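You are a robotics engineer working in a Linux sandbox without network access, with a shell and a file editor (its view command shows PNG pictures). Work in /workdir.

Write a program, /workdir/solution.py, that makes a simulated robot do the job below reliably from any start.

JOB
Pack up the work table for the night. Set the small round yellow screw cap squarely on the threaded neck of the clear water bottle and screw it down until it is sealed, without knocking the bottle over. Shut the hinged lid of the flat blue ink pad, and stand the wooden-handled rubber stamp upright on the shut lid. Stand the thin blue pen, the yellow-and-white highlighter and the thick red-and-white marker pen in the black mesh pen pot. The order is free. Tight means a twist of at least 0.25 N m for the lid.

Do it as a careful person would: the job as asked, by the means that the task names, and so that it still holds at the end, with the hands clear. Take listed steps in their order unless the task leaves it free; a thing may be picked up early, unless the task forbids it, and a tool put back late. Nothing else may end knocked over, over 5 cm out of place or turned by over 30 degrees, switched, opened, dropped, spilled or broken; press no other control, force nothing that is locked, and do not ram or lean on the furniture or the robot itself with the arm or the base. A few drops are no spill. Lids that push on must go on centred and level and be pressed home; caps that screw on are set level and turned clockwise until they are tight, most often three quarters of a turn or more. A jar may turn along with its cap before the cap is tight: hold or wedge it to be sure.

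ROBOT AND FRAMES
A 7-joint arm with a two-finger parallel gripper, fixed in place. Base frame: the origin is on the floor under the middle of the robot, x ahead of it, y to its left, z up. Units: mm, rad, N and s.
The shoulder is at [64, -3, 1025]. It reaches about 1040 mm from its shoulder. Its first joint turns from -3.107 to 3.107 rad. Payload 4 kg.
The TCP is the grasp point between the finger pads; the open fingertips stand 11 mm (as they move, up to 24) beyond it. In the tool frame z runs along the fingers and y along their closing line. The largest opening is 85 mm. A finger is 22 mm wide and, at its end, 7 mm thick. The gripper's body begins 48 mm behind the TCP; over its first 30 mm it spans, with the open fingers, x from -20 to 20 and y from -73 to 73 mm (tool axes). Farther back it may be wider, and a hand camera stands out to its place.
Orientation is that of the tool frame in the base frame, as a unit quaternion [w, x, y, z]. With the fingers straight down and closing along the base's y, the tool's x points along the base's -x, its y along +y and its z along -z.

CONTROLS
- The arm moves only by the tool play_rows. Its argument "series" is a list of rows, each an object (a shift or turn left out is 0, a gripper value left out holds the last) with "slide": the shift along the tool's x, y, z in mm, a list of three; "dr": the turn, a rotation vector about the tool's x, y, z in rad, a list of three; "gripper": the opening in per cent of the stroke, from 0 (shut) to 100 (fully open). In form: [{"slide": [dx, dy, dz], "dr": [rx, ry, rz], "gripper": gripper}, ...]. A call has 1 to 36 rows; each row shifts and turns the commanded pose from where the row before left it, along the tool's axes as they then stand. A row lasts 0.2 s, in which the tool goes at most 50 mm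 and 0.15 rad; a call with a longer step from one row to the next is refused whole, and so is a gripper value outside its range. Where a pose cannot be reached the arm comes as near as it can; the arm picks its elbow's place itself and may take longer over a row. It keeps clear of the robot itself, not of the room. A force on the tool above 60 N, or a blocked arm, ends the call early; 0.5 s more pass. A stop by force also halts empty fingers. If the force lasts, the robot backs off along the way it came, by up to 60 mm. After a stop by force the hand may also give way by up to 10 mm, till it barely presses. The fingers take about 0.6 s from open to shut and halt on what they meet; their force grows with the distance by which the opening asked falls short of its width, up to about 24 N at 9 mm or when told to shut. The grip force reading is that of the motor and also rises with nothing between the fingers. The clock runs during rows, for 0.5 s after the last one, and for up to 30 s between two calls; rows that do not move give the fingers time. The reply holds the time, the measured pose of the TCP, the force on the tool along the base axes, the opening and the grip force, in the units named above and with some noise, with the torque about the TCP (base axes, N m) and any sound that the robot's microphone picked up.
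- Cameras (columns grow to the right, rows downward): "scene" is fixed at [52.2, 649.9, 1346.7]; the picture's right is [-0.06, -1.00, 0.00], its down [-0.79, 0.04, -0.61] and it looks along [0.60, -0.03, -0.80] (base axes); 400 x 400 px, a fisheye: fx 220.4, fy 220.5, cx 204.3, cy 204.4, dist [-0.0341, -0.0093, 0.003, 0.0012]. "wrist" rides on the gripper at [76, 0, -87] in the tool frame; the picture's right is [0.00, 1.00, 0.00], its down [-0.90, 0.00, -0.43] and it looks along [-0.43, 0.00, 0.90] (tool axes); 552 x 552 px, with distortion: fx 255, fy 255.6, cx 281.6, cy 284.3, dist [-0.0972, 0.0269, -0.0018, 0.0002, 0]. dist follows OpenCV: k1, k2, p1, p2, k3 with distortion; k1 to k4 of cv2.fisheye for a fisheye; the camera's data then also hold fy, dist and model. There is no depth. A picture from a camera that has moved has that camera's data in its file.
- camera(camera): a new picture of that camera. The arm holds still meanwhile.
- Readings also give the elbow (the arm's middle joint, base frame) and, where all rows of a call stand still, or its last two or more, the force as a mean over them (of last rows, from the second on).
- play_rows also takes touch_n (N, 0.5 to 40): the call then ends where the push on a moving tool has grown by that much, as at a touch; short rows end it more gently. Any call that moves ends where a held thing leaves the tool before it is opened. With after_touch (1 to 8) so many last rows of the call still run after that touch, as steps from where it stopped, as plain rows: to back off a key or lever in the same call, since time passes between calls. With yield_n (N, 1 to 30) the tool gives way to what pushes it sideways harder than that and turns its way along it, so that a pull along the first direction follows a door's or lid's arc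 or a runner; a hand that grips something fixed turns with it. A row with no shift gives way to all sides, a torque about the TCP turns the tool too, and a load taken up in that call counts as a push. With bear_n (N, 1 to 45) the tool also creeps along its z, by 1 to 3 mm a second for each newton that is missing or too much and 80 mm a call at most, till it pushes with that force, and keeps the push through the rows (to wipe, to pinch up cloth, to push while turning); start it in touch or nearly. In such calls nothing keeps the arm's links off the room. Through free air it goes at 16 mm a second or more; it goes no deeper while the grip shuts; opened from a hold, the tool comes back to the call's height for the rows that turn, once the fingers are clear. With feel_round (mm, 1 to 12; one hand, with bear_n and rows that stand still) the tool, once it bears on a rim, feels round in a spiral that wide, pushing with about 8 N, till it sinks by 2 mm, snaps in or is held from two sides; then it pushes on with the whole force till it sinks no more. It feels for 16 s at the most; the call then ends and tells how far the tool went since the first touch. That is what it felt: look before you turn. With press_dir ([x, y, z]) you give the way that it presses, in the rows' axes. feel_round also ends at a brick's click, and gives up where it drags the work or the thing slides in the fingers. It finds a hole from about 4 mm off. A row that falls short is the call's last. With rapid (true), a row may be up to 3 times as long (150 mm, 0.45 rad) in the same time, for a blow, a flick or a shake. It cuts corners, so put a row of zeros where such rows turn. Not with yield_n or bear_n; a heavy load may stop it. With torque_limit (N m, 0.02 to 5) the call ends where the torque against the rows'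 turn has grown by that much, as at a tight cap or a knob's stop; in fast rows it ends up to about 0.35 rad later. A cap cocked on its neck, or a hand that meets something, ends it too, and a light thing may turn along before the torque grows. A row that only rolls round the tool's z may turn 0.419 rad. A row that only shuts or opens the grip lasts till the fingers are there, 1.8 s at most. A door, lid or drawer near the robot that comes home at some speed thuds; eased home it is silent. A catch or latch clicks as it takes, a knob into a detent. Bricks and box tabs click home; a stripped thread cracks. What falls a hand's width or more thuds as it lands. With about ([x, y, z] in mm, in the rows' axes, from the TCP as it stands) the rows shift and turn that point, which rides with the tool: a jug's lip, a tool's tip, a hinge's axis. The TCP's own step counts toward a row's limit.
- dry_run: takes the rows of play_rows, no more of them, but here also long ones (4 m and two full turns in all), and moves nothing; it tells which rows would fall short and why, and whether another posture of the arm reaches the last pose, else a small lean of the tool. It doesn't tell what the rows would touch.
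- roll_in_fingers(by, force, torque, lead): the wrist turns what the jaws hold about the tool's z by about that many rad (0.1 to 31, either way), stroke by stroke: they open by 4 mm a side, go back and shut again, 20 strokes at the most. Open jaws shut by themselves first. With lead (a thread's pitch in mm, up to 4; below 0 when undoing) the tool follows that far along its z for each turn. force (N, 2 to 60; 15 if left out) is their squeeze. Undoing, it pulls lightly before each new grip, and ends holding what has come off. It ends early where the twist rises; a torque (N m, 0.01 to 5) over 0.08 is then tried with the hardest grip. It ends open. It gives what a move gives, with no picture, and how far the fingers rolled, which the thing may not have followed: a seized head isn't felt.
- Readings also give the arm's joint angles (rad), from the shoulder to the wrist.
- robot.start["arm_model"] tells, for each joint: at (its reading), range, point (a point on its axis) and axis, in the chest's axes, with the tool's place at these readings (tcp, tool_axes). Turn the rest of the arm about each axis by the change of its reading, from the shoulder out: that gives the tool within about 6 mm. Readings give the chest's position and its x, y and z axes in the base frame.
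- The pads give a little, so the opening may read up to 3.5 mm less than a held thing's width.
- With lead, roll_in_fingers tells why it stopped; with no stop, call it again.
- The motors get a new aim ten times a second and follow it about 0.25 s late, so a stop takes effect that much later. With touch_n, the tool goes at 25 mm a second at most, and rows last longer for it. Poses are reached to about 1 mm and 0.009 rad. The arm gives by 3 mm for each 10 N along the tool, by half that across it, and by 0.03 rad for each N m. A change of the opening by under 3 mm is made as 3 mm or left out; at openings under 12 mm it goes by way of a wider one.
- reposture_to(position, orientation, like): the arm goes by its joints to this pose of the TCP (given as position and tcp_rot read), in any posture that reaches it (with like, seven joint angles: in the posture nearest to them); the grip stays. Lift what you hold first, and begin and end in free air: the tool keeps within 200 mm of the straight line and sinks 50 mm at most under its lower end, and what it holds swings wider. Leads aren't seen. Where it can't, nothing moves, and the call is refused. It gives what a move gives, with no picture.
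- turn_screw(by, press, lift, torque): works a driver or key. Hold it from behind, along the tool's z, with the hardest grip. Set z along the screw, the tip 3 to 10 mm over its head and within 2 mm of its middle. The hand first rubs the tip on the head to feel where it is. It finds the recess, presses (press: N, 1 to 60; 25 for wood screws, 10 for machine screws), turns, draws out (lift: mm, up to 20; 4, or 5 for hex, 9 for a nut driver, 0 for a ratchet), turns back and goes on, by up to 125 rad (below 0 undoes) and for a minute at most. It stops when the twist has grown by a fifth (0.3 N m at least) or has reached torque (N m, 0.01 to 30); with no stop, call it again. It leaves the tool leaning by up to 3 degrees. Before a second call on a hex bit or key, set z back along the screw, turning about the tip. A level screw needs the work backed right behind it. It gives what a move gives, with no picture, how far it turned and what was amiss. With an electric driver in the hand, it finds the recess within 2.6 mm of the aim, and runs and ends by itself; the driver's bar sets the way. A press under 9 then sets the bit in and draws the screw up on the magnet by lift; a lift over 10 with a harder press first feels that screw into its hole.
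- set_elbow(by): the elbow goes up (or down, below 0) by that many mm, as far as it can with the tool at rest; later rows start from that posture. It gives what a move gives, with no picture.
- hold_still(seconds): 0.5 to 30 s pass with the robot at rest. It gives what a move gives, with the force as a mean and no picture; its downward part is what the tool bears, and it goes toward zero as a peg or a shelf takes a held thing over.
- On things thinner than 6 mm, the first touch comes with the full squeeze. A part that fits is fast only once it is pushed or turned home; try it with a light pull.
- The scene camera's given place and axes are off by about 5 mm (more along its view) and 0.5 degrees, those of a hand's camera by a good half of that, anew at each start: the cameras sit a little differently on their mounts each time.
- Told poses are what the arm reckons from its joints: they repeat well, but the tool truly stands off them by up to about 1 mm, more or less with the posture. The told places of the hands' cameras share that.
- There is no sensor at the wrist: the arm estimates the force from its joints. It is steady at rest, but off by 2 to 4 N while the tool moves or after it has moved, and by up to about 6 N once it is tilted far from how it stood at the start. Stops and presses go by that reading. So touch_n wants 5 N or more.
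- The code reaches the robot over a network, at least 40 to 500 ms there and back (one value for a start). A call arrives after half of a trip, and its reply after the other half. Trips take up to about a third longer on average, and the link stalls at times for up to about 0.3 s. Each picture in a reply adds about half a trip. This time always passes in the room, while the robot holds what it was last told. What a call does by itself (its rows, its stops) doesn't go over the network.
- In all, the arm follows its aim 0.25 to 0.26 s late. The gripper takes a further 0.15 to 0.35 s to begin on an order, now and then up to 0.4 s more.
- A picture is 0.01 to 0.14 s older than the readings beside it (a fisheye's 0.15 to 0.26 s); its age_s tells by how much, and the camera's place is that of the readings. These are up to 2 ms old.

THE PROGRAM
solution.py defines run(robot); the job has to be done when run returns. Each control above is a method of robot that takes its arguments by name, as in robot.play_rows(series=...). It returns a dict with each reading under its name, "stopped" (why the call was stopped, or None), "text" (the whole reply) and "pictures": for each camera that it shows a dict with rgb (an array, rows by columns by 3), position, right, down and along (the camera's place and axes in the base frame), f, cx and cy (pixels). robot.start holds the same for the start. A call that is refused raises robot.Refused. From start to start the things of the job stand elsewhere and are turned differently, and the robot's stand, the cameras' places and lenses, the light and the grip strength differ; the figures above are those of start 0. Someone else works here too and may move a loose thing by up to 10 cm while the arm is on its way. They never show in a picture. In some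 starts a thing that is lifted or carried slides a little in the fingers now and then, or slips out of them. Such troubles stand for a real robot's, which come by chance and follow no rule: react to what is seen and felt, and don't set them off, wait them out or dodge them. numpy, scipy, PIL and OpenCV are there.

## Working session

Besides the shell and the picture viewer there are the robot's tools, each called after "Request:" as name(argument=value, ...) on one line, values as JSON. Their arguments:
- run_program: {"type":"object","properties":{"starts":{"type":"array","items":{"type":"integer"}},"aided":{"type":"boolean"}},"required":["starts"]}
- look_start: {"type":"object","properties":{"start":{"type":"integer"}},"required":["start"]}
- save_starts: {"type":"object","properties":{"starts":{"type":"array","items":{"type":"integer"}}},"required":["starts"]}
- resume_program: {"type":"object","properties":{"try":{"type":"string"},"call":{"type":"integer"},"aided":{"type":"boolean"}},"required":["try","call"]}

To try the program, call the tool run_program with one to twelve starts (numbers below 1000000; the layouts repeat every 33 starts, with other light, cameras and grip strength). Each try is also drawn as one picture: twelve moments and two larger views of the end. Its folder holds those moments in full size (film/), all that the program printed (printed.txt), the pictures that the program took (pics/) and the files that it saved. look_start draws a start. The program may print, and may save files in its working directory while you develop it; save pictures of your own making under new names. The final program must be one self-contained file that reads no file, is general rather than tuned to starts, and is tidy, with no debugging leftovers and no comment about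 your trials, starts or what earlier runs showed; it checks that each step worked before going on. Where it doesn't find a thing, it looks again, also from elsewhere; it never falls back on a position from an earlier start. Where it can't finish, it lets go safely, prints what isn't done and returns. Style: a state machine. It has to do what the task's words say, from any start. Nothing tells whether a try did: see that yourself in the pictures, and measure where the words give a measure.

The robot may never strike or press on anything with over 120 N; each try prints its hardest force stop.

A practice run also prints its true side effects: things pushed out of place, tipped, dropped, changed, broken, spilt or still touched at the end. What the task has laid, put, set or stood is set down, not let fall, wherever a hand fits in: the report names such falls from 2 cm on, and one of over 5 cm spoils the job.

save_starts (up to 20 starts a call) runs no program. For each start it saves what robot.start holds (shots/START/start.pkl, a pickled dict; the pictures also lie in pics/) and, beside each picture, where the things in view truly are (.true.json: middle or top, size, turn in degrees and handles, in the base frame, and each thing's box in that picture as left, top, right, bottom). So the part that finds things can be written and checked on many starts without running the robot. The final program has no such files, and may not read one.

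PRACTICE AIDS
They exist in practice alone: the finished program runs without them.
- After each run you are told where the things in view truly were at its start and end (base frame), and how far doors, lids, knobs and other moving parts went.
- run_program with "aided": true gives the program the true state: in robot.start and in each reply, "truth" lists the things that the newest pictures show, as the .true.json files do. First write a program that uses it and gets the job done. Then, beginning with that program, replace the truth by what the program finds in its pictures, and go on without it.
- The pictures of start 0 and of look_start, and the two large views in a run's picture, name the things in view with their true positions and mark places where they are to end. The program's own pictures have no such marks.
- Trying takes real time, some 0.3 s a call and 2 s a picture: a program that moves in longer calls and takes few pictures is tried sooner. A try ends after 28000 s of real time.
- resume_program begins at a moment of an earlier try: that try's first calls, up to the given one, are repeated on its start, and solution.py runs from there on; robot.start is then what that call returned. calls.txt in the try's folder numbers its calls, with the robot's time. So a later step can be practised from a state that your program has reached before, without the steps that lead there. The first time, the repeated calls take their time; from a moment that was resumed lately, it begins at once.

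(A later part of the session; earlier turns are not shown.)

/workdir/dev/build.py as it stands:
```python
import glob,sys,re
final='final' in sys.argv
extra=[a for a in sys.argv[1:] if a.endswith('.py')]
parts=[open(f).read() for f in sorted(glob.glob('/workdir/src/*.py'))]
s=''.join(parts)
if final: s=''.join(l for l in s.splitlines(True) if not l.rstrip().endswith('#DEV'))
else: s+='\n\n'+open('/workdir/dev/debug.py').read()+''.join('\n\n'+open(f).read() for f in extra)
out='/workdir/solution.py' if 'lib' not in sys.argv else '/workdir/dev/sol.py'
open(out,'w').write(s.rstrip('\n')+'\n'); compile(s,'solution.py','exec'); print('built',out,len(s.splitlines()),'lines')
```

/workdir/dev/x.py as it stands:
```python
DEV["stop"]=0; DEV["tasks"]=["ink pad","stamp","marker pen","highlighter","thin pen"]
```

```bash
cd /workdir && cat src/70_scene*
```

```text
# ---------------------------------------------------------------------------- what the robot knows

# Where the camera surveys the table from: x, y, height over the shoulder, heading and tilt.
SURVEY = ((400, -80, 265, 0.0, 0.3), (400, 200, 265, 0.2, 0.3), (340, 470, 265, 0.5, 0.3),
          (520, 330, 205, 1.9, 0.0), (620, 220, 245, 0.3, 0.5), (580, 60, 205, -1.3, 0.0))
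WORK_MIDDLE, WORK_REACH = (600.0, 200.0), 600.0
HEADINGS = np.linspace(0.0, 2 * math.pi, 18, endpoint=False)


class Hold:
    """A thing between the fingers: x and z of its origin in tool axes, and the hand's tilt that makes it upright."""

    def __init__(self, seen, hand):
        inner = hand.seeing(seen.pose)
        self.form = seen.form
        self.origin = seen.pose.p
        self.numbers = self.as_taken = np.array([inner.p[0], inner.p[2], math.atan2(inner.R[0, 2], -inner.R[2, 2])])
        self.first_seen = None

    @staticmethod
    def pose_for(numbers):
        x, z, slant = numbers
        return Pose(np.array([x, 0.0, z]), aimed(0.0).T @ turn([0.0, slant, 0.0]))

    @property
    def pose(self):
        return self.pose_for(self.numbers)

    def setting(self, origin, heading, pitches=(0.0,)):
        """The hand's pose that brings the thing's origin to a place, at the handiest of these pitches."""
        tilt = min((wrapped(self.numbers[2] - pitch) for pitch in pitches), key=abs)
        return Pose.putting(self.pose.p, origin, aimed(heading, tilt))

    def balls(self):
        return np.column_stack([self.pose.to_base(self.form.bulk[:, :3]), self.form.bulk[:, 3]])

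    def watch(self, view):
        """Leave the held thing out of a view. Follow a pen's slide, by comparing it with the first view of it."""
        def shape(numbers):
            return self.form.at(view.tool.carrying(self.pose_for(numbers)))

        start = self.numbers if self.first_seen is None else self.first_seen + self.numbers - self.as_taken
        seen, agreement = fit([view], shape, start, (2.0, 2.0, 0.06), least_in_sight=0.2, stiffness=3.0)
        if self.first_seen is None:
            self.first_seen = seen
        if self.form in PENS and agreement > 0.55:
            self.numbers = self.as_taken + seen - self.first_seen
        watched(self, view, seen, agreement, np.linalg.norm(np.subtract(*[view.project(np.vstack([piece for _, piece in shape(numbers)])) for numbers in (seen, start)]), axis=1).mean())  #DEV
        view.hide([piece for _, piece in shape(seen)])


class Scene:
    """What has been seen of the table, the looks that keep it up to date, and the ways across it."""

    def __init__(self, robot):
        self.robot = robot
        self.arm = Arm(robot)
        kinematics = Kinematics(robot.start)
        self.shoulder = kinematics.shoulder
        self.planner = Planner(kinematics, table=self.shoulder[2] - 25.0)
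        self.mount = None
        self.known = {}
        self.lost = {}
        self.free_places = []
        self.in_pot = np.zeros((0, 2))
        self.hold = None

    @property
    def table(self):
        return self.planner.table

    def place(self, thing, height=0.0):
        """The point at a height over the table where a thing was last seen."""
        return at_height(self.known[thing].pose.p, self.table + height)

    def note_table(self, felt):
        """Take over the table's height from a touch; the camera sits that much further along its view."""
        rise, self.planner.table = felt - self.table, felt
        self.mount[5] -= rise
        self.known = {thing: replace(seen, support=seen.support + rise) for thing, seen in self.known.items()}

    def lose(self, thing, near):
        """Note that a thing has to be looked for again, first near a place."""
        self.known.pop(thing, None)
        self.lost[thing] = at_height(near, self.table)

    # ---- getting about

    def posts(self, without=()):
        posts = [post for thing, seen in self.known.items() if thing not in without
                 for post in seen.form.posts_at(seen.pose)]
        if len(self.in_pot) and POT in self.known and POT not in without:
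            posts.append((*self.place(POT)[:2], 55.0, self.table + PEN_TOPS))
        return posts

    def rank(self, plans, without=(), hold=None):
        """The plans that can be carried out with the hand as it is, or with this hold, the best first."""
        hold = hold or self.hold
        width = hold.form.width + 12.0 if hold else self.arm.width
        return self.planner.rank(plans, width, self.posts(without), hold.balls() if hold else NO_LOAD, self.arm.q)

    def go(self, plans, without=()):
        """Go to the beginning of the best plan that there is a way to, and return that plan."""
        arm, planner = self.arm, self.planner
        load = self.hold.balls() if self.hold else NO_LOAD
        for plan in self.rank(plans, without)[:6]:
            for direct in (True, False):
                route = planner.route(arm.q, plan.posture, arm.width, load, self.posts(), direct)
                if not route:
                    break
                say("go", len(route), "room", plan.room, "cost", plan.cost, plan.posture)  #DEV
                if all(arm.take_posture(q, planner.kinematics.pose(q)) for q in route):
                    return plan
        raise Trouble("the arm has no free way there")

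    # ---- looking

    def photograph(self):
        reply = self.robot.camera(camera="wrist")
        keep(reply, self.arm, "", self)  #DEV
        view = View(reply["pictures"]["wrist"], self.arm.pose, self.arm.width)
        if self.mount is not None:
            view.set_mount(self.mount)
        if self.hold:
            self.hold.watch(view)
        return view

    def survey(self):
        """Pictures of the whole table from high up, each time from other places; the first calibrate the camera."""
        views = []
        for x, y, height, heading, tilt in SURVEY:
            camera = np.array([x, y, self.shoulder[2] + height])
            if self.mount is not None:
                camera += self.planner.random.uniform(-60.0, 60.0, 3) * (1.0, 1.0, 0.0)
            self.go([Plan([Pose.putting(HAND_CAMERA, camera - inward * level(bearing(camera)), aimed(heading, tilt))],
                          inward / 20.0) for inward in (0.0, 30.0, 60.0, 120.0)])
            views.append(self.photograph())
        if self.mount is None:
            self.mount, self.planner.table = calibrate(views)
        return views

    def overlook(self, place, distance, slant=0.0, unlike=None):
        """A picture of a place from above, at about this distance and slant, and from another side than a view."""
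        plans = []
        for heading, tilt, further in itertools.product(HEADINGS, (0.0, 0.2, 0.4, 0.6, 0.8), (0.0, 60.0, 140.0)):
            camera = place - (distance + further) * aimed(heading, tilt - 0.15)[:, 2]
            cost = 3.0 * abs(tilt - 0.15 - slant) + further / 60.0
            if unlike:
                cost += max(0.0, 4.0 - 10.0 * apart(camera, unlike.camera.p) / distance)
            plans.append(Plan([Pose.putting(HAND_CAMERA, camera, aimed(heading, tilt))], cost))
        self.go(plans)
        return self.photograph()

    def look_round(self, place, distance):
        """Two pictures of a place, from above and at a slant."""
        above = self.overlook(place, distance)
        return [above, self.overlook(place, distance, 0.45, unlike=above)]

    def accept(self, thing, found):
        """Note the best of some sightings if it is good enough, and tell whether it is."""
        report(self, thing, found)  #DEV
        if not found or found[0].agreement < found[0].form.sure:
            return False
        self.known[thing] = found[0]
        self.lost.pop(thing, None)
        self.planner.fence = max(self.planner.fence, found[0].x + 145.0)
        return True

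    def track(self, thing, views):
        """Tell whether the views show a known thing, where it was or moved aside, and note where."""
        last = self.known[thing]
        found = [refine(last, views)]
        if found[0].agreement < last.form.sure + 0.15 or apart(found[0].pose.p, last.pose.p) > 6.0:
            found += search([last.form], views, last.support, last.pose.p, POSSIBLE_SHIFT + 30.0)
        return self.accept(thing, sorted(found, key=lambda sighting: -sighting.agreement))

    def locate(self, thing, forms):
        """Search for a thing near where it was lost, then all over the table; tell whether it was found."""
        near, views = self.lost.get(thing), []
        for middle, reach in ([] if near is None else [(near, 250.0)]) + [(WORK_MIDDLE, WORK_REACH)]:
            views += self.survey() if middle is WORK_MIDDLE else self.look_round(middle, 400.0)
            candidates = search(forms, views, self.table, middle, reach)
            report(self, thing, candidates)  #DEV
            for _ in range(2):
                candidates = [one for one in candidates if one.agreement > 0.55 * one.form.sure]
                if not candidates:
                    break
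                if self.inspect(thing, forms, candidates[0].pose.p):
                    return True
                candidates = [one for one in candidates if apart(one.pose.p, candidates[0].pose.p) > 45.0]
        return False

    def inspect(self, thing, forms, place):
        """Look closely at what may be the thing, to see how it rests; tell whether it is the thing."""
        views = self.look_round(place, 250.0)
        found = search(forms, views, self.table, place, 45.0)[:1]
        if thing.width:
            propped = [one for one in search(forms, views, self.table, place, 45.0, fallen=True)
                       if one.support > self.table - 3.0 and abs(one.pitch) < 0.6][:1]
            say("inspect", [(form_name(one.form), round(one.agreement, 2), int(backing(one, views)), round(one.support - self.table, 1), round(one.pitch, 2)) for one in found + propped])  #DEV
            if propped and (not found or backing(propped[0], views) > 1.2 * backing(found[0], views)):
                found = propped
        return self.accept(thing, found)

    def approach(self, thing, ways, without=()):
        """Go to the beginning of the best of ways() and look at the thing; return the plan, fitted to what is seen."""
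        for _ in range(4):
            before = self.known[thing]
            plan = self.go(ways(), without)
            view = self.photograph()
            if self.track(thing, [view]):
                old, new = before.pose, self.known[thing].pose
                distance, angle = old.off(new)
                if distance < 10.0 and angle < 0.15:
                    return replace(plan, poses=[new.carrying(old.seeing(pose)) for pose in plan.poses])
            elif not self.track(thing, [self.overlook(before.pose.p, 380.0, unlike=view)]):
                self.lose(thing, before.pose.p)
                raise Trouble(f"the {thing.name} is not where it was seen")
        raise Trouble(f"the {thing.name} is not seen in one place for long")

    def confirm(self, thing):
        """A last look before the hand touches: the thing has to be where it was, as far as it is in sight."""
        last, view = self.known[thing], self.photograph()
        if Window(view, last.pieces()).in_sight(last.pieces()) > 0.3:
            seen = refine(last, [view], least_in_sight=0.1)
            say("confirm", thing.name, Window(view, last.pieces()).in_sight(last.pieces()), seen.agreement, last.pose.off(seen.pose)[0], last.pose.off(seen.pose)[1], "v%d" % DEV["n"])  #DEV
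            distance, angle = last.pose.off(seen.pose)
            if seen.agreement < 0.6 * last.form.sure or distance > 8.0 or angle > 0.15:
                raise Trouble(f"the {thing.name} has moved")
        else: say("confirm", thing.name, "NOT IN SIGHT", "v%d" % DEV["n"])  #DEV

    def pinpoint(self, thing, poses):
        """Measure a round thing from several sides of the hand's axis; the camera's own error is the same in each.

        Return the correction to what the last view alone says.
        """
        views, seen = [], []
        for pose in poses:
            self.arm.move(pose)
            self.arm.rest()
            views.append(self.photograph())
            seen.append(refine(self.known[thing], views[-1:]))

        def misfit(guess):
            place = at_height(guess, seen[0].pose.p[2])
            return np.concatenate([view.project(place) + guess[2:] - view.project(one.pose.p)
                                   for view, one in zip(views, seen)])

        best = least_squares(misfit, [seen[0].x, seen[0].y, 0.0, 0.0])
        say("pinpoint", best.x, np.abs(best.fun).max(), [round(s.agreement, 2) for s in seen], DEV["truth"].get("water bottle", {}).get("centre"), "axis", self.arm.pose.R[:, 2])  #DEV
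        if max(one.agreement for one in seen) < seen[0].form.sure or np.abs(best.fun).max() > 1.5:
            raise Trouble(f"the {thing.name} is not seen in the same place each time")
        self.known[thing] = replace(seen[0], x=best.x[0], y=best.x[1])
        return self.known[thing].pose.p - seen[-1].pose.p

    def look_into_pot(self):
        """The pens that stand in the pot; note as well which spots in it are taken."""
        views = self.look_round(self.place(POT, POT_RIM), 230.0)
        if not self.track(POT, views):
            self.lose(POT, self.place(POT))
            raise Trouble("the pen pot is not where it was seen")
        pot, areas = self.place(POT), dict.fromkeys(PENS, 0.0)
        layers = {pen: COLOURS.index(pen.pieces[0][0]) for pen in PENS}
        for view, pen in itertools.product(views, PENS):
            inside = np.zeros(view.size, np.uint8)
            fill_outline(inside, view.project(pot + turned((POT_FLOOR, 30.0), (POT_RIM, POT_INSIDE))), 1)
            per_pixel = (np.linalg.norm(pot + POT_RIM * UP - view.camera.p) / view.focal[0]) ** 2
            areas[pen] += per_pixel * np.sum(inside & (view.evidence[layers[pen]] > 0.3))
        offsets = np.dstack(np.meshgrid(*[np.arange(-44.0, 45.0, 4.0)] * 2, [PEN_TOPS - 25.0]))
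        pixels = views[0].project(pot + offsets)
        taken = np.max([sample(views[0].evidence[layer], pixels) for layer in layers.values()], axis=0) > 0.3
        self.in_pot = offsets[taken & (np.hypot(offsets[..., 0], offsets[..., 1]) < 44.0), :2]
        say("in pot", {pen.name: int(area) for pen, area in areas.items()}, len(self.in_pot))  #DEV
        return {pen for pen, area in areas.items() if area > 60.0}
```

```bash
cd /workdir && sed -n 1,330p src/80_job*
```

```text
# ---------------------------------------------------------------------------- ways to handle the things

PEN_GRIPS = (114.0, 102.0, 85.0, 65.0, 45.0, 25.0)
FLIP_TILT = 0.95


def grasps(seen):
    """Ways to grip a loose thing as it rests: each a cost, and poses of the hand that all hold it alike."""
    form, origin, axis = seen.form, seen.pose.p, seen.pose.R[:, 2]
    tip = fingertip(form.width)
    if form is STAMP:
        for tilt in (0.0, 0.25, 0.45, 0.65, 0.85):
            yield 3.0 * tilt, [Pose.putting((0.0, 0.0, 6.0), origin, aimed(heading, tilt)) for heading in HEADINGS]
    elif form in (CAP, OPEN_CAP):
        for tilt in (0.0, 0.25, 0.4, 0.55, 0.7, FLIP_TILT):
            inset = FINGER_HALF_WIDTH * max(1.0 - tilt / 0.7, 0.1)
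            place = at_height(origin, seen.support + 1.5 + inset * math.sin(tilt))
            yield 8.0 * tilt, [Pose.putting((inset - FINGER_HALF_WIDTH, 0.0, tip), place, aimed(heading, tilt))
                               for heading in HEADINGS]
    elif form is CAP_ON_EDGE:
        for side, (tilt, point) in itertools.product((1.0, -1.0), ((FLIP_TILT, (6.0, 0.0, tip)), (0.0, (0.0, 0.0, tip - 8.0)))):
            yield 3.0 - 3.0 * side, [Pose.putting(point, origin - 2.0 * side * axis, aimed(bearing(-side * axis), tilt))]
    else:
        if form is LYING_STAMP:
            spots = [(0.0, origin, -axis)]
        else:
            spots = [((PEN_GRIPS[0] - grip) / 6.0 + 0.5 * ((end > 0) != (form is THIN_PEN)),
                      origin + (form.radius - grip) * end * axis, end * axis)
                     for grip in PEN_GRIPS for end in (-1.0, 1.0) if end * axis[2] < 0.4]
        for (cost, place, down), tilt in itertools.product(spots, (0.0, 0.3, 0.45, 0.6, 0.85)):
            corner = (-FINGER_HALF_WIDTH * (tilt > 0.0), 0.0, tip)
            yield cost + 3.0 * abs(tilt - 0.45), [Pose.putting(corner, place - min(form.rest - 1.0, 11.0) * UP,
                                                               aimed(bearing(down), tilt))]


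def pick_path(grasp):
    return [grasp.backed(110.0), grasp.raised(28.0), grasp, grasp.raised(30.0), grasp.raised(30.0).backed(60.0)]


def centring_paths(grasp, cap):
    """Paths that first grip the cap at right angles to the grasp that lifts it, leaning alike or from straight above."""
    above = Pose.putting((0.0, 0.0, fingertip(CAP.width)), cap - 5.0 * UP, aimed(bearing(grasp.R[:, 0])))
    for along, side in itertools.product((grasp, above), (-1.0, 1.0)):
        across, half = (along.swung(side * share * math.pi * UP, cap) for share in (0.5, 0.25))
        yield [*pick_path(across)[:3], half, along, *pick_path(grasp)[2:]]


def stroke(middle, about, span):
    """The poses of one clockwise stroke about an upright axis, with middle halfway through."""
    return [middle.swung(-angle * UP, about) for angle in np.linspace(-span / 2, span / 2, 3 + int(span / 0.7))]


def looks_at_neck(neck, R):
    """Three poses over the neck that differ by quarter turns about the hand's axis; the last has orientation R."""
    look = Pose.putting((0.0, 0.0, 92.0), neck, R)
    return [look.swung(share * math.pi * R[:, 2], look.p) for share in (1.0, 0.5, 0.0)]


def lid_ways(scene):
    """Come down behind the lid with shut fingers, and follow it round its hinge; press a fallen lid in its middle."""
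    seen = scene.known[PAD]
    opened, lever = (seen.lid, 58.0) if seen.form is PAD and seen.lid > 0.3 else (0.0, LID_REACH / 2)
    tip = box((-FINGER_HALF_WIDTH, FINGER_HALF_WIDTH), (-7.5, 7.5), (fingertip(0.0) - 12.0, fingertip(0.0)))
    back = seen.pose.carrying(lid_pose(min(opened, math.pi / 2))).R[:, 2]
    plans = []
    for quarter, tilt in itertools.product(np.arange(0.0, 4.0, 0.5), (0.0, -0.25, 0.25, -0.5, 0.5, 0.7)):
        heading = seen.heading + quarter * math.pi / 2
        R, arc = aimed(heading, tilt), []
        for angle in np.linspace(opened, 0.0, 2 + int(5.0 * opened)):
            lid = seen.pose.carrying(lid_pose(angle))
            pose = Pose.putting((0.0, 0.0, fingertip(0.0)), lid.to_base((0.0, -lever, 0.0)), R)
            arc.append(pose.shifted((LID_THICKNESS - lid.to_tool(pose.to_base(tip))[:, 2].min()) * lid.R[:, 2]))
        over_lid = max(R[:, 2] @ back, 0.0)
        behind = arc[0].shifted((16.0 + 25.0 * over_lid) * back)
        look = Pose.putting(HAND_CAMERA, seen.pose.p + 250.0 * UP - 150.0 * math.tan(tilt) * level(heading), R)
        plans.append(Plan([look, behind.raised(45.0), behind, *arc], 2.0 * abs(tilt) + 4.0 * over_lid + quarter % 1.0))
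    return plans


def stamp_ways(scene, hold):
    plans = []
    for heading in HEADINGS:
        stand = hold.setting(scene.place(PAD, PAD_HEIGHT + STAMP.rest), heading)
        look = stand.raised(100.0).shifted(60.0 * (stand.R[:, 2] @ level(heading) - 1.0) * level(heading))
        plans.append(Plan([look, stand.raised(30.0), stand, stand.backed(70.0)]))
    return plans


def pen_standing(scene, hold, heading):
    """The hand's pose with the pen on the middle of the pot's floor, and how far the fingers are then too low."""
    middle = hold.setting(scene.place(POT, POT_FLOOR + hold.form.radius), heading, (0.0, math.pi))
    return middle, max(scene.table + POT_RIM + 4.0 - lowest_tip(middle, hold.form.width), 0.0)


def pen_ways(scene, hold):
    """Lower the pen into a free part of the pot, the fingers staying above its rim; fill it from the far side."""
    fingers, plans = finger_balls(hold.form.width + 12.0), []
    spots = np.array([share * (POT_INSIDE - hold.form.width / 2 - 9.0) * level(angle)
                      for share in (0.5, 1.0) for angle in HEADINGS])

    def crowding(balls, scale):
        gaps = np.linalg.norm((spots[:, None] + balls[:, :3])[..., None, :2] - scene.in_pot, axis=3) - balls[:, 3:]
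        return np.exp(-gaps.min(axis=(1, 2), initial=40.0) / scale)

    for heading in HEADINGS:
        middle, short = pen_standing(scene, hold, heading)
        if short > 12.0:
            return []
        hand = np.column_stack([middle.to_base(fingers[:, :3]) - scene.place(POT), fingers[:, 3]])
        costs = (6.0 * crowding(np.array([(0.0, 0.0, 0.0, hold.form.width / 2)]), 4.0)
                 + crowding(hand[hand[:, 2] - hand[:, 3] < PEN_TOPS], 8.0) - 0.02 * spots @ middle.R[:, 2])
        spot = spots[np.argmin(costs)]
        stand = middle.shifted(spot + short * UP)
        above = stand.raised(150.0)
        for side in (-1.0, 1.0):
            look = above.swung(0.55 * above.R[:, 1], above.p).shifted(75.0 * side * above.R[:, 1])
            plans.append(Plan([look, above, stand.raised(75.0), stand, stand.backed(60.0)],
                              min(costs.min(), 8.0), (heading, spot)))
    return plans


def cap_ways(scene, hold):
    """Look at the neck from two sides, then come down on it and turn as far as the arm can."""
    seat, plans = scene.place(BOTTLE, CAP_SEAT + CAP.rest), []
    for heading, span in itertools.product(HEADINGS, (3.8, 1.8, 0.8)):
        poses = stroke(hold.setting(seat, heading), seat, span)
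        plans.append(Plan([*looks_at_neck(scene.place(BOTTLE, BOTTLE.rest), poses[0].R), poses[0].raised(25.0), *poses],
                          1.0 / span, span))
    return plans


def palm_ways(scene):
    """Press on the cap with the palm, flat or, at arm's length, with its edge; then turn."""
    top, plans = scene.place(BOTTLE, SEALED_TOP), []
    for heading, (tilt, span) in itertools.product(HEADINGS, ((0.0, 2.0), (0.0, 0.9), (0.3, 0.9), (0.45, 0.9), (0.6, 0.9))):
        if DEV.get("tilt", tilt) != tilt: continue  #DEV
        point = PALM - (PALM_HALF_WIDTH * (tilt > 0.0), 0.0, 0.0)
        poses = stroke(Pose.putting(point, top, aimed(heading, tilt)), top, span)
        plans.append(Plan([*looks_at_neck(top, poses[0].R), poses[0].raised(15.0), *poses],
                          8.0 * tilt + 2.0 / span, (point, span)))
    return plans


def table_ways(scene, hold, form):
    """Set the thing down in this form, where it was taken or where a loose thing lay at first.

    If its form stays the same, the aim is a handier place: another one, with much room round it.
    """
    plans, from_table = [], hold.origin[2] < scene.table + hold.form.rest + 4.0
    for place in scene.free_places + ([hold.origin] if from_table else []):
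        cost = apart(place, hold.origin) / 100.0
        if form is hold.form:
            room = min([apart(place, post) - post[2] for post in scene.posts()] + [200.0])
            cost = 5.0 * (cost < 0.4) - room / 100.0 + scene.planner.random.uniform(0.0, 1.0)
        for heading in HEADINGS:
            stand = hold.setting(at_height(place, scene.table + form.rest), heading, (form.pitch, -form.pitch))
            short = max(scene.table + 1.0 - lowest_tip(stand, form.width), 0.0)
            stand = stand.raised(short)
            poses = [stand.raised(35.0), stand, stand.raised(35.0).backed(50.0)]
            if form is CAP_ON_EDGE:
                poses += [stand.swung(share * math.pi * stand.R[:, 1], stand.to_base(hold.pose.p)) for share in (0.25, 0.5)]
            if short < 8.0:
                plans.append(Plan(poses, cost))
    return plans


def quarter_turn_ways(scene, hold):
    """Turn a cap that lies open side up onto its edge, and one on its edge onto its rim."""
    return table_ways(scene, hold, CAP_ON_EDGE if hold.form is OPEN_CAP else CAP)


# ---------------------------------------------------------------------------- the job

TASKS = {PAD: "shutting the ink pad", STAMP: "standing the stamp on the pad",
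         **{pen: f"standing the {pen.name} in the pot" for pen in PENS}, CAP: "sealing the bottle"}
GOALS = {PAD: PAD, CAP: BOTTLE, STAMP: PAD, **dict.fromkeys(PENS, POT)}
TRIES = 8
TIGHT = 0.25
PALM_FORCE = 48.0
THREAD_PITCH, THREAD_TURN = 4.0, 1.5 * math.pi
SEAT_SEARCH = [(distance, angle) for distance, count in ((0.0, 1), (1.5, 6), (2.9, 10))
               for angle in np.linspace(-math.pi, math.pi, count, endpoint=False)]


class Job:
    """The state machine. Each state is a method that does one step, checks it and returns the next state.

    survey -> choose -> shut_lid
                     -> pick -> set_cap -> screw_cap -> tighten_cap
                             -> set_stamp, stand_pen, or put_down (to turn it over or to grip it better)
                     -> search (for a thing that is not where it was)
                     -> review, when nothing is left to do
    Each branch leads back to choose; a Trouble in any state leads there by way of recover.
    """

    def __init__(self, robot):
        self.scene = Scene(robot)
        self.arm = self.scene.arm
        self.task = None
        self.done = set()
        self.reviewed = False
        self.failures = dict.fromkeys([None, *TASKS], 0)
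        self.forms = {PAD: PAD, BOTTLE: BOTTLE, POT: POT}
        self.screwed = 0.0
        self.span = 0.0

    def run(self):
        state = self.survey
        while state:
            say("==", state.__name__, self.task.name if self.task else "")  #DEV
            try:
                state = state()
            except Trouble as trouble:
                print(f"Trouble with {TASKS.get(self.task, 'looking round')}: {trouble}.")
                say("TROUBLE", trouble)  #DEV
                self.failures[self.task] += 1
                state = self.recover if self.failures[self.task] < TRIES + 3 else None
                if DEV.get("stop"): return  #DEV
        self.let_go()
        for task, words in TASKS.items():
            if task.name not in DEV.get("tasks", [task.name]): continue  #DEV
            if task not in self.done:
                print(f"Not done: {words}.")

    # ---- choosing what to do

    def survey(self):
        scene = self.scene
        views = scene.survey()
        for thing in (BOTTLE, POT, *TASKS):
            scene.accept(thing, search([thing], views, scene.table, WORK_MIDDLE, WORK_REACH))
        scene.free_places = [seen.pose.p for thing, seen in scene.known.items() if thing.width]
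        if not scene.free_places:
            raise Trouble("none of the loose things is to be seen")
        return self.choose

    def choose(self):
        scene = self.scene
        if not scene.free_places:
            return self.survey if self.failures[None] < 3 else None
        tasks = [task for task in TASKS if task not in self.done and self.failures[task] < TRIES
                 and (task is not STAMP or PAD in self.done)]
        tasks = [task for task in tasks if task.name in DEV.get("tasks", [task.name])]  #DEV
        if not tasks:
            self.task = None
            return None if self.reviewed or self.failures[None] >= TRIES else self.review
        self.reviewed = False
        self.task = min(tasks, key=lambda task: self.failures[task] // 3)
        if self.missing():
            return self.search
        if self.task is PAD:
            return self.shut_lid
        return self.tighten_cap if self.task is CAP and self.forms[BOTTLE] is CAPPED_BOTTLE else self.pick

    def missing(self):
        """The things that the task needs and whose places are not known."""
        on_bottle = self.task is CAP and self.forms[BOTTLE] is CAPPED_BOTTLE
        needed = [BOTTLE] if on_bottle else [GOALS[self.task], self.task]
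        return [thing for thing in needed if thing not in self.scene.known]

    def change_form(self, thing, form):
        self.forms[thing] = form
        self.scene.known[thing] = replace(self.scene.known[thing], form=form)

    def search(self):
        scene, thing = self.scene, self.missing()[0]
        if thing in PENS and thing in scene.lost and apart(scene.lost[thing], scene.place(POT)) < 100.0:
            if thing in scene.look_into_pot():
                return self.finish_task
        forms = [self.forms[PAD]] if thing is PAD and PAD in self.done else FORMS.get(thing, [thing])
        if not scene.locate(thing, forms):
            if thing is CAP:
                scene.lose(BOTTLE, scene.place(BOTTLE))
            raise Trouble(f"the {thing.name} is not to be seen")
        if thing in self.forms:
            self.forms[thing] = scene.known[thing].form
        return self.choose

    def finish_task(self):
        self.done.add(self.task)
        return self.choose

    def review(self):
        """Look once more at all that was done, and take up again what does not hold."""
        scene = self.scene
        undone = set()
        if CAP in self.done and not scene.track(BOTTLE, scene.look_round(scene.place(BOTTLE, SEALED_TOP), 220.0)):
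            scene.lose(BOTTLE, scene.place(BOTTLE))
            undone.add(CAP)
        if STAMP in self.done and not self.stamp_stands():
            undone.add(STAMP)
        if self.done.intersection(PENS) and POT in scene.known:
            for pen in self.done.intersection(PENS) - scene.look_into_pot():
                scene.lose(pen, scene.place(POT))
                undone.add(pen)
        for task in undone:
            self.failures[task] += 1
        self.done -= undone
        self.reviewed = True
        return self.choose

    def recover(self):
        """Get the hand clear. A thing that is still held is set down; one that has slipped will be looked for."""
        arm, scene = self.arm, self.scene
        arm.carrying = False
        if scene.hold:
            arm.rest(1.0)
            arm.carrying = arm.width > EMPTY
            if not arm.carrying:
                scene.lose(self.task, arm.pose.to_base(scene.hold.pose.p))
                scene.hold = None
        elif arm.opening == 0.0 and arm.width > EMPTY:
            arm.open_to(min(arm.width + 16.0, STROKE))
        in_pot = self.task in PENS and scene.hold and POT in scene.known and apart(arm.pose.p, scene.place(POT)) < 70.0
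        rise = scene.table + (280.0 if in_pot or self.near_bottle() else 110.0) - arm.pose.p[2]
        if rise > 0.0:
            arm.withdraw(rise * UP)
        if scene.hold:
            return self.delivery()[2] if self.failures[self.task] % 2 and not self.missing_goal() else self.put_down
        return self.choose

    def missing_goal(self):
        return GOALS[self.task] not in self.scene.known

    def near_bottle(self):
        return BOTTLE in self.scene.known and apart(self.arm.pose.p, self.scene.place(BOTTLE)) < 50.0

    def let_go(self):
        """Should a thing still be held at the end, lower it onto whatever is below and let go."""
        arm = self.arm
```

```bash
cd /workdir && sed -n 331,700p src/80_job*
```

```text
        if self.scene.hold:
            arm.carrying = False
            arm.feel_to(arm.aim.raised(self.scene.table - arm.aim.p[2]), step=5.0)
            arm.open_to(self.scene.hold.form.width + 20.0)
            arm.withdraw(100.0 * UP)

    # ---- picking up and setting down

    def delivery(self, form=None):
        """For the held thing: how to plan the next step, what that step is meant to touch, and its state."""
        form = form or self.scene.hold.form
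        if form in (OPEN_CAP, CAP_ON_EDGE):
            return quarter_turn_ways, [], self.turn_cap
        ways, state = {CAP: (cap_ways, self.set_cap), STAMP: (stamp_ways, self.set_stamp)}.get(
            self.task, (pen_ways, self.stand_pen))
        return ways, [GOALS[self.task]], state

    def pick_ways(self):
        """Grasps that suit the next step as well. Failing those, any grasp, to move the thing to a better place."""
        scene, seen = self.scene, self.scene.known[self.task]
        ways, touched, state = self.delivery(seen.form)
        plans, best = [], np.inf
        for cost, poses in sorted(grasps(seen), key=lambda group: group[0]):
            if best < cost + 2.0:
                break
            if not scene.rank([Plan(pick_path(grasp)) for grasp in poses], [self.task]):
                continue
            plans += [Plan(pick_path(grasp), cost + 20.0, self.put_down) for grasp in poses]
            hold = Hold(seen, poses[0])
            onward = scene.rank(ways(scene, hold), [self.task, *touched], hold)
            if onward:
                paths = [path for grasp in poses for path in centring_paths(grasp, seen.pose.p)] \
                    if seen.form is CAP else map(pick_path, poses)
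                direct = [Plan(path, cost + onward[0].cost, state) for path in paths]
                best = min([best] + [plan.cost for plan in scene.rank(direct, [self.task])[:1]])
                plans += direct
        return plans

    def pick(self):
        arm, scene, thing = self.arm, self.scene, self.task
        arm.open_to(thing.width + 21.0)
        plan = scene.approach(thing, self.pick_ways, without=[thing])
        rise = self.come_down(plan.poses[2])
        *poses, lifted, away = (pose.raised(rise) for pose in plan.poses[2:])
        if len(poses) > 1:
            self.centre_cap(poses)
        else:
            self.grip()
        scene.hold, arm.carrying = Hold(scene.known.pop(thing), arm.pose), True
        scene.photograph()
        arm.move(lifted, 10.0)
        arm.move(away)
        if plan.detail == self.put_down:
            self.failures[thing] += 1
        return plan.detail

    def come_down(self, grasp):
        """Lower the open fingers round the thing, and return how much higher than planned they have to stay.

        Where they are to end close over what the thing lies on, they touch that first, to learn its height.
        """
        arm, scene = self.arm, self.scene
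        support = scene.known[self.task].support
        low = lowest_tip(grasp, self.task.width) < support + 4.0
        goal = grasp.raised(support - lowest_tip(grasp, arm.opening)) if low else grasp
        arm.move_exactly(grasp.raised(28.0))
        scene.confirm(self.task)
        touched = (arm.feel_to(goal.raised(7.0), force=7.0, step=5.0)
                   or arm.feel_to(goal.raised(-16.0 if low else 0.0), step=1.5))
        rise = arm.pose.p[2] - goal.p[2]
        say("came down", touched, rise, arm.force)  #DEV
        if rise > 5.0:
            scene.lose(self.task, goal.p)
            raise Trouble("a finger came down on something")
        if touched and low and abs(support - scene.table) < 0.1:
            scene.note_table(support + rise)
        elif touched and not low:
            rise += 3.0
        arm.move_exactly(grasp.raised(rise))
        return rise

    def grip(self):
        self.arm.shut()
        say("grip", self.arm.width, self.arm.force)  #DEV
        if not -4.5 < self.arm.width - self.task.width < 3.5:
            self.scene.lose(self.task, self.arm.pose.p)
            raise Trouble("the fingers did not close on it squarely")

    def centre_cap(self, poses):
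        """Grip the cap twice, at right angles, so that it ends centred in the hand both ways."""
        arm, scene = self.arm, self.scene
        self.grip()
        first = arm.pose
        arm.open_to(CAP.width + 18.0)
        for pose in poses[1:]:
            arm.move(pose)
        arm.move_exactly(poses[-1])
        self.grip()
        lines = np.array([first.R[:, 1], arm.pose.R[:, 1], UP])
        x, y, _ = np.linalg.solve(lines, np.sum(lines * [first.p, arm.pose.p, scene.known[CAP].pose.p], axis=1))
        scene.known[CAP] = replace(scene.known[CAP], x=x, y=y)

    def lower(self, stand, slack):
        """Lower the held thing until it touches, which has to be within slack of the pose stand."""
        arm = self.arm
        touched = arm.feel_to(stand.raised(8.0), step=5.0) or arm.feel_to(stand.raised(-20.0), step=1.5)
        say("lowered", touched, arm.pose.p - stand.p, arm.force)  #DEV
        if not touched or abs(arm.pose.p[2] - stand.p[2]) > slack:
            raise Trouble("it did not touch down where it should")

    def release(self, away):
        """Let go of what stands on its support, and draw the hand away by this shift."""
        arm, scene = self.arm, self.scene
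        scene.lose(self.task, arm.pose.to_base(scene.hold.pose.p))
        opening, scene.hold = scene.hold.form.width + 14.0, None
        arm.open_to(opening)
        arm.withdraw(away)

    def put_down(self, form=None):
        """Set the held thing on the table, to take it up again from there."""
        arm, scene = self.arm, self.scene
        form = form or scene.hold.form
        stand = scene.go(table_ways(scene, scene.hold, form)).poses[1]
        self.lower(stand, 20.0)
        x, y, _ = arm.pose.to_base(scene.hold.pose.p)
        heading = bearing(arm.pose.to_base(-scene.hold.pose.R[:, 2]) - arm.pose.p) if form.headings > 1 else 0.0
        self.release(40.0 * UP)
        scene.known[self.task] = Sighting(form, x, y, scene.table, heading)
        return self.choose

    def turn_cap(self):
        return self.put_down(CAP_ON_EDGE if self.scene.hold.form is OPEN_CAP else CAP)

    # ---- the ink pad and the stamp

    def shut_lid(self):
        arm, scene = self.arm, self.scene
        arm.shut()
        _, above, behind, *arc = scene.approach(PAD, lambda: lid_ways(scene), without=[PAD]).poses
        arm.move(above)
        if arm.feel_to(behind, force=7.0, step=5.0):
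            raise Trouble("the fingers came down on something")
        scene.confirm(PAD)
        arm.clicked = False
        arm.play([step for a, b in zip([behind, *arc], arc[:-1]) for step in (a.towards(b, 0.5), b)], touch_n=15.0)
        arm.feel_to(arc[-1].raised(-8.0), step=2.0)
        for force in (20.0, 42.0):
            arm.bear(force, [arm.aim] * 8)
            say("lid pressed", arm.force, lowest_tip(arm.pose, 0.0) - scene.table, arm.clicked)  #DEV
            if arm.clicked:
                break
        height = lowest_tip(arm.pose, 0.0) - scene.table
        arm.withdraw(50.0 * UP)
        self.change_form(PAD, SHUT_PAD)
        if abs(height - PAD_HEIGHT) > 6.0 or not scene.track(PAD, [scene.overlook(scene.place(PAD), 260.0)]):
            scene.lose(PAD, scene.place(PAD))
            raise Trouble("the lid is not shut")
        return self.finish_task

    def set_stamp(self):
        arm, scene = self.arm, self.scene
        _, above, stand, _ = scene.approach(PAD, lambda: stamp_ways(scene, scene.hold), without=[PAD]).poses
        arm.move_exactly(above)
        scene.confirm(PAD)
        self.lower(stand, 10.0)
        self.release(-70.0 * stand.R[:, 2])
        self.change_form(PAD, STAMPED_PAD)
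        if not self.stamp_stands():
            raise Trouble("the stamp does not stand on the lid")
        return self.finish_task

    def stamp_stands(self):
        """Look whether the stamp stands upright near the middle of the shut lid."""
        scene = self.scene
        views = scene.look_round(scene.place(PAD, 40.0), 250.0)
        scene.lose(STAMP, scene.place(PAD))
        if not scene.track(PAD, views):
            scene.lose(PAD, scene.place(PAD))
            return False
        return scene.accept(STAMP, search([STAMP], views, scene.table + PAD_HEIGHT, scene.place(PAD), 15.0))

    # ---- the pens

    def stand_pen(self):
        arm, scene = self.arm, self.scene
        plan = scene.approach(POT, lambda: pen_ways(scene, scene.hold), without=[POT])
        heading, spot = plan.detail
        arm.move(plan.poses[1])
        scene.photograph()
        middle, short = pen_standing(scene, scene.hold, heading)
        stand = middle.shifted(spot + short * UP)
        if short > 15.0 or stand.off(plan.poses[3])[1] > 0.25:
            raise Trouble("the pen has slid in the fingers")
        say("spot", spot, stand.R[:, 2], len(scene.in_pot))  #DEV
        arm.move(stand.raised(150.0))
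        scene.in_pot = np.vstack([scene.in_pot, spot[:2]])
        self.lower(stand, 15.0)
        scene.confirm(POT)
        self.release(-60.0 * stand.R[:, 2])
        if self.task not in scene.look_into_pot():
            raise Trouble("the pen is not seen in the pot")
        return self.finish_task

    # ---- the cap

    def twisting(self, start, point, course):
        """Rows that turn the hand clockwise about a point of it and press that point down.

        The course lists (angle from start, force). Each row leads the hand by as much as the arm gives under
        that force, so that nothing pushes the bottle sideways.
        """
        shift, bend = self.scene.planner.kinematics.give(self.arm.q, point)
        turned_to = [start.swung(-angle * UP, start.to_base(point)) for angle, _ in course]
        return [Pose(pose.p - force * shift, turn(-force * bend) @ pose.R) for pose, (_, force) in zip(turned_to, course)]

    def set_cap(self):
        """Lower the cap onto the neck. Where it lands on the rim, lift it and try a little to one side."""
        arm, scene = self.arm, self.scene
        plan = scene.approach(BOTTLE, lambda: cap_ways(scene, scene.hold), without=[BOTTLE])
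        scene.pinpoint(BOTTLE, plan.poses[:3])
        heading, self.span = bearing(plan.poses[4].R[:, 0]), plan.detail
        seated = scene.hold.setting(scene.place(BOTTLE, CAP_SEAT + CAP.rest), heading)
        arm.move(seated.raised(25.0))
        for distance, angle in SEAT_SEARCH:
            arm.move_exactly(seated.raised(11.0).shifted(distance * level(heading + angle)), 5.0, within=0.4)
            touched = arm.feel_to(arm.aim.raised(-26.0), step=1.2)
            say("cap set", touched, arm.pose.p - seated.p, arm.force, rel_yaw(self))  #DEV
            if not touched:
                break
            if arm.pose.p[2] - seated.p[2] < 3.0:
                x, y, _ = arm.pose.to_base(scene.hold.pose.p)
                scene.known[BOTTLE] = replace(scene.known[BOTTLE], x=x, y=y)
                return self.screw_cap
            arm.withdraw(5.0 * UP, 3.0)
        raise Trouble("the cap does not sit on the neck")

    def screw_cap(self):
        """Start the cap on its thread with the fingers."""
        arm, scene = self.arm, self.scene
        start, point = arm.pose, scene.hold.pose.p
        course = [(0.0, 5.0), (0.0, 10.0)] + [(angle, 10.0) for angle in np.arange(0.0, self.span, 0.08)]
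        rows = self.twisting(start, point, course + [(course[-1][0], force) for force in (5.0, 0.0)])
        arm.play([row.raised(-THREAD_PITCH * min(i * 0.08, self.span) / (2 * math.pi)) for i, row in enumerate(rows)])
        say("stroke", self.span, arm.pose.to_base(point) - scene.place(BOTTLE, CAP.rest), arm.force, rel_yaw(self))  #DEV
        self.screwed = self.span
        self.change_form(BOTTLE, CAPPED_BOTTLE)
        self.release(-60.0 * arm.pose.R[:, 2])
        return self.tighten_cap

    def tighten_cap(self):
        """Turn the cap with the palm, pressing so hard that the table holds the bottle until the cap is tight."""
        arm, scene = self.arm, self.scene
        arm.open_to(STROKE)
        plan = scene.approach(BOTTLE, lambda: palm_ways(scene), without=[BOTTLE])
        correction = scene.pinpoint(BOTTLE, plan.poses[:3])
        (point, span), look, twists = plan.detail, plan.poses[2], []
        top = scene.place(BOTTLE, SEALED_TOP)
        for _ in range(math.ceil((max(THREAD_TURN - self.screwed, 0.0) + 5.5) / span)):
            twists += self.palm_stroke(Pose.putting(point, top, look.R), point, span)
            self.screwed += span
            arm.move(look)
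            arm.rest()
            if not scene.track(BOTTLE, [scene.photograph()]):
                scene.lose(BOTTLE, top)
                raise Trouble("the cap is not seen on the bottle")
            top = scene.place(BOTTLE, SEALED_TOP) + correction
            say("twist", np.mean(twists[-12:]) if twists else 0, len(twists), top, rel_yaw(self))  #DEV
            if self.screwed > THREAD_TURN + 1.5 and len(twists) >= 12 and np.mean(twists[-12:]) > TIGHT:
                return self.finish_task
        raise Trouble("the twist on the cap stays too low")

    def palm_stroke(self, start, point, span):
        """One stroke of the palm, ending over where it began. Return the twists felt in its last part.

        At arm's length the full force can be kept only while the hand moves; the twist is felt at a lesser one,
        and the table's hold on the bottle is in proportion to the force.
        """
        arm = self.arm
        arm.move(start.backed(60.0))
        arm.move_exactly(start.raised(12.0))
        arm.rest()
        idle = arm.twist(point)
        if not arm.feel_to(arm.aim.raised(-32.0), step=1.5) or abs(arm.pose.p[2] - start.p[2] + 2.0) > 7.0:
            raise Trouble("the palm does not meet the cap as it should")
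        start = start.raised(arm.pose.p[2] - start.p[2])
        steady = min(PALM_FORCE, GREATEST_LAG / np.linalg.norm(self.scene.planner.kinematics.give(arm.q, point)[0]))
        full = max(steady, PALM_FORCE - 5.0)
        stops, twists = np.linspace(0.7 * span, 0.97 * span, round(3.0 * span)), []
        course = [*np.linspace((0.0, 0.0), (0.15 * span, steady), 11)[1:]]
        for angle in np.linspace(0.15 * span, stops[0], 1 + round(5.5 * span))[1:]:
            course.append((angle, full if 0.3 * span < angle < stops[0] else (full + steady) / 2))
        course.append((stops[0] + 0.03, steady))
        for part in [course] + [[(angle, steady)] for angle in stops[1:]]:
            if arm.play(self.twisting(start, point, part)):
                break
            twists.append((arm.twist(point) - idle) * full / steady)
        else:
            say("palm", steady, arm.force, arm.pose.to_base(point) - start.to_base(point), idle, np.array(twists))  #DEV
            arm.play(self.twisting(start, point, np.linspace((stops[-1], steady), (span, 0.0), 9)[1:]))
        arm.withdraw(12.0 * UP, 5.0)
        arm.move(start.raised(12.0))
        arm.move(start.backed(60.0))
        return twists


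def run(robot):
    Job(robot).run()
```

```bash
cd /workdir && echo 'DEV["rel"]=1' > dev/x.py && python3 dev/build.py dev/x.py && cat dev/lg.sh
```

```text
built /workdir/solution.py 1923 lines
#!/bin/bash
# usage: lg.sh RUN [extra exclude pattern]
for d in /workdir/runs/$1_start*; do echo "--- $(basename $d)"; sed -n '/== choose/,$p' $d/log.txt | grep -v "\] go\|== choose\|== finish\|palm \|SOUND heard: click\|came down\|\] grip${2:+\|$2}" | cut -c1-${W:-170}; done
```

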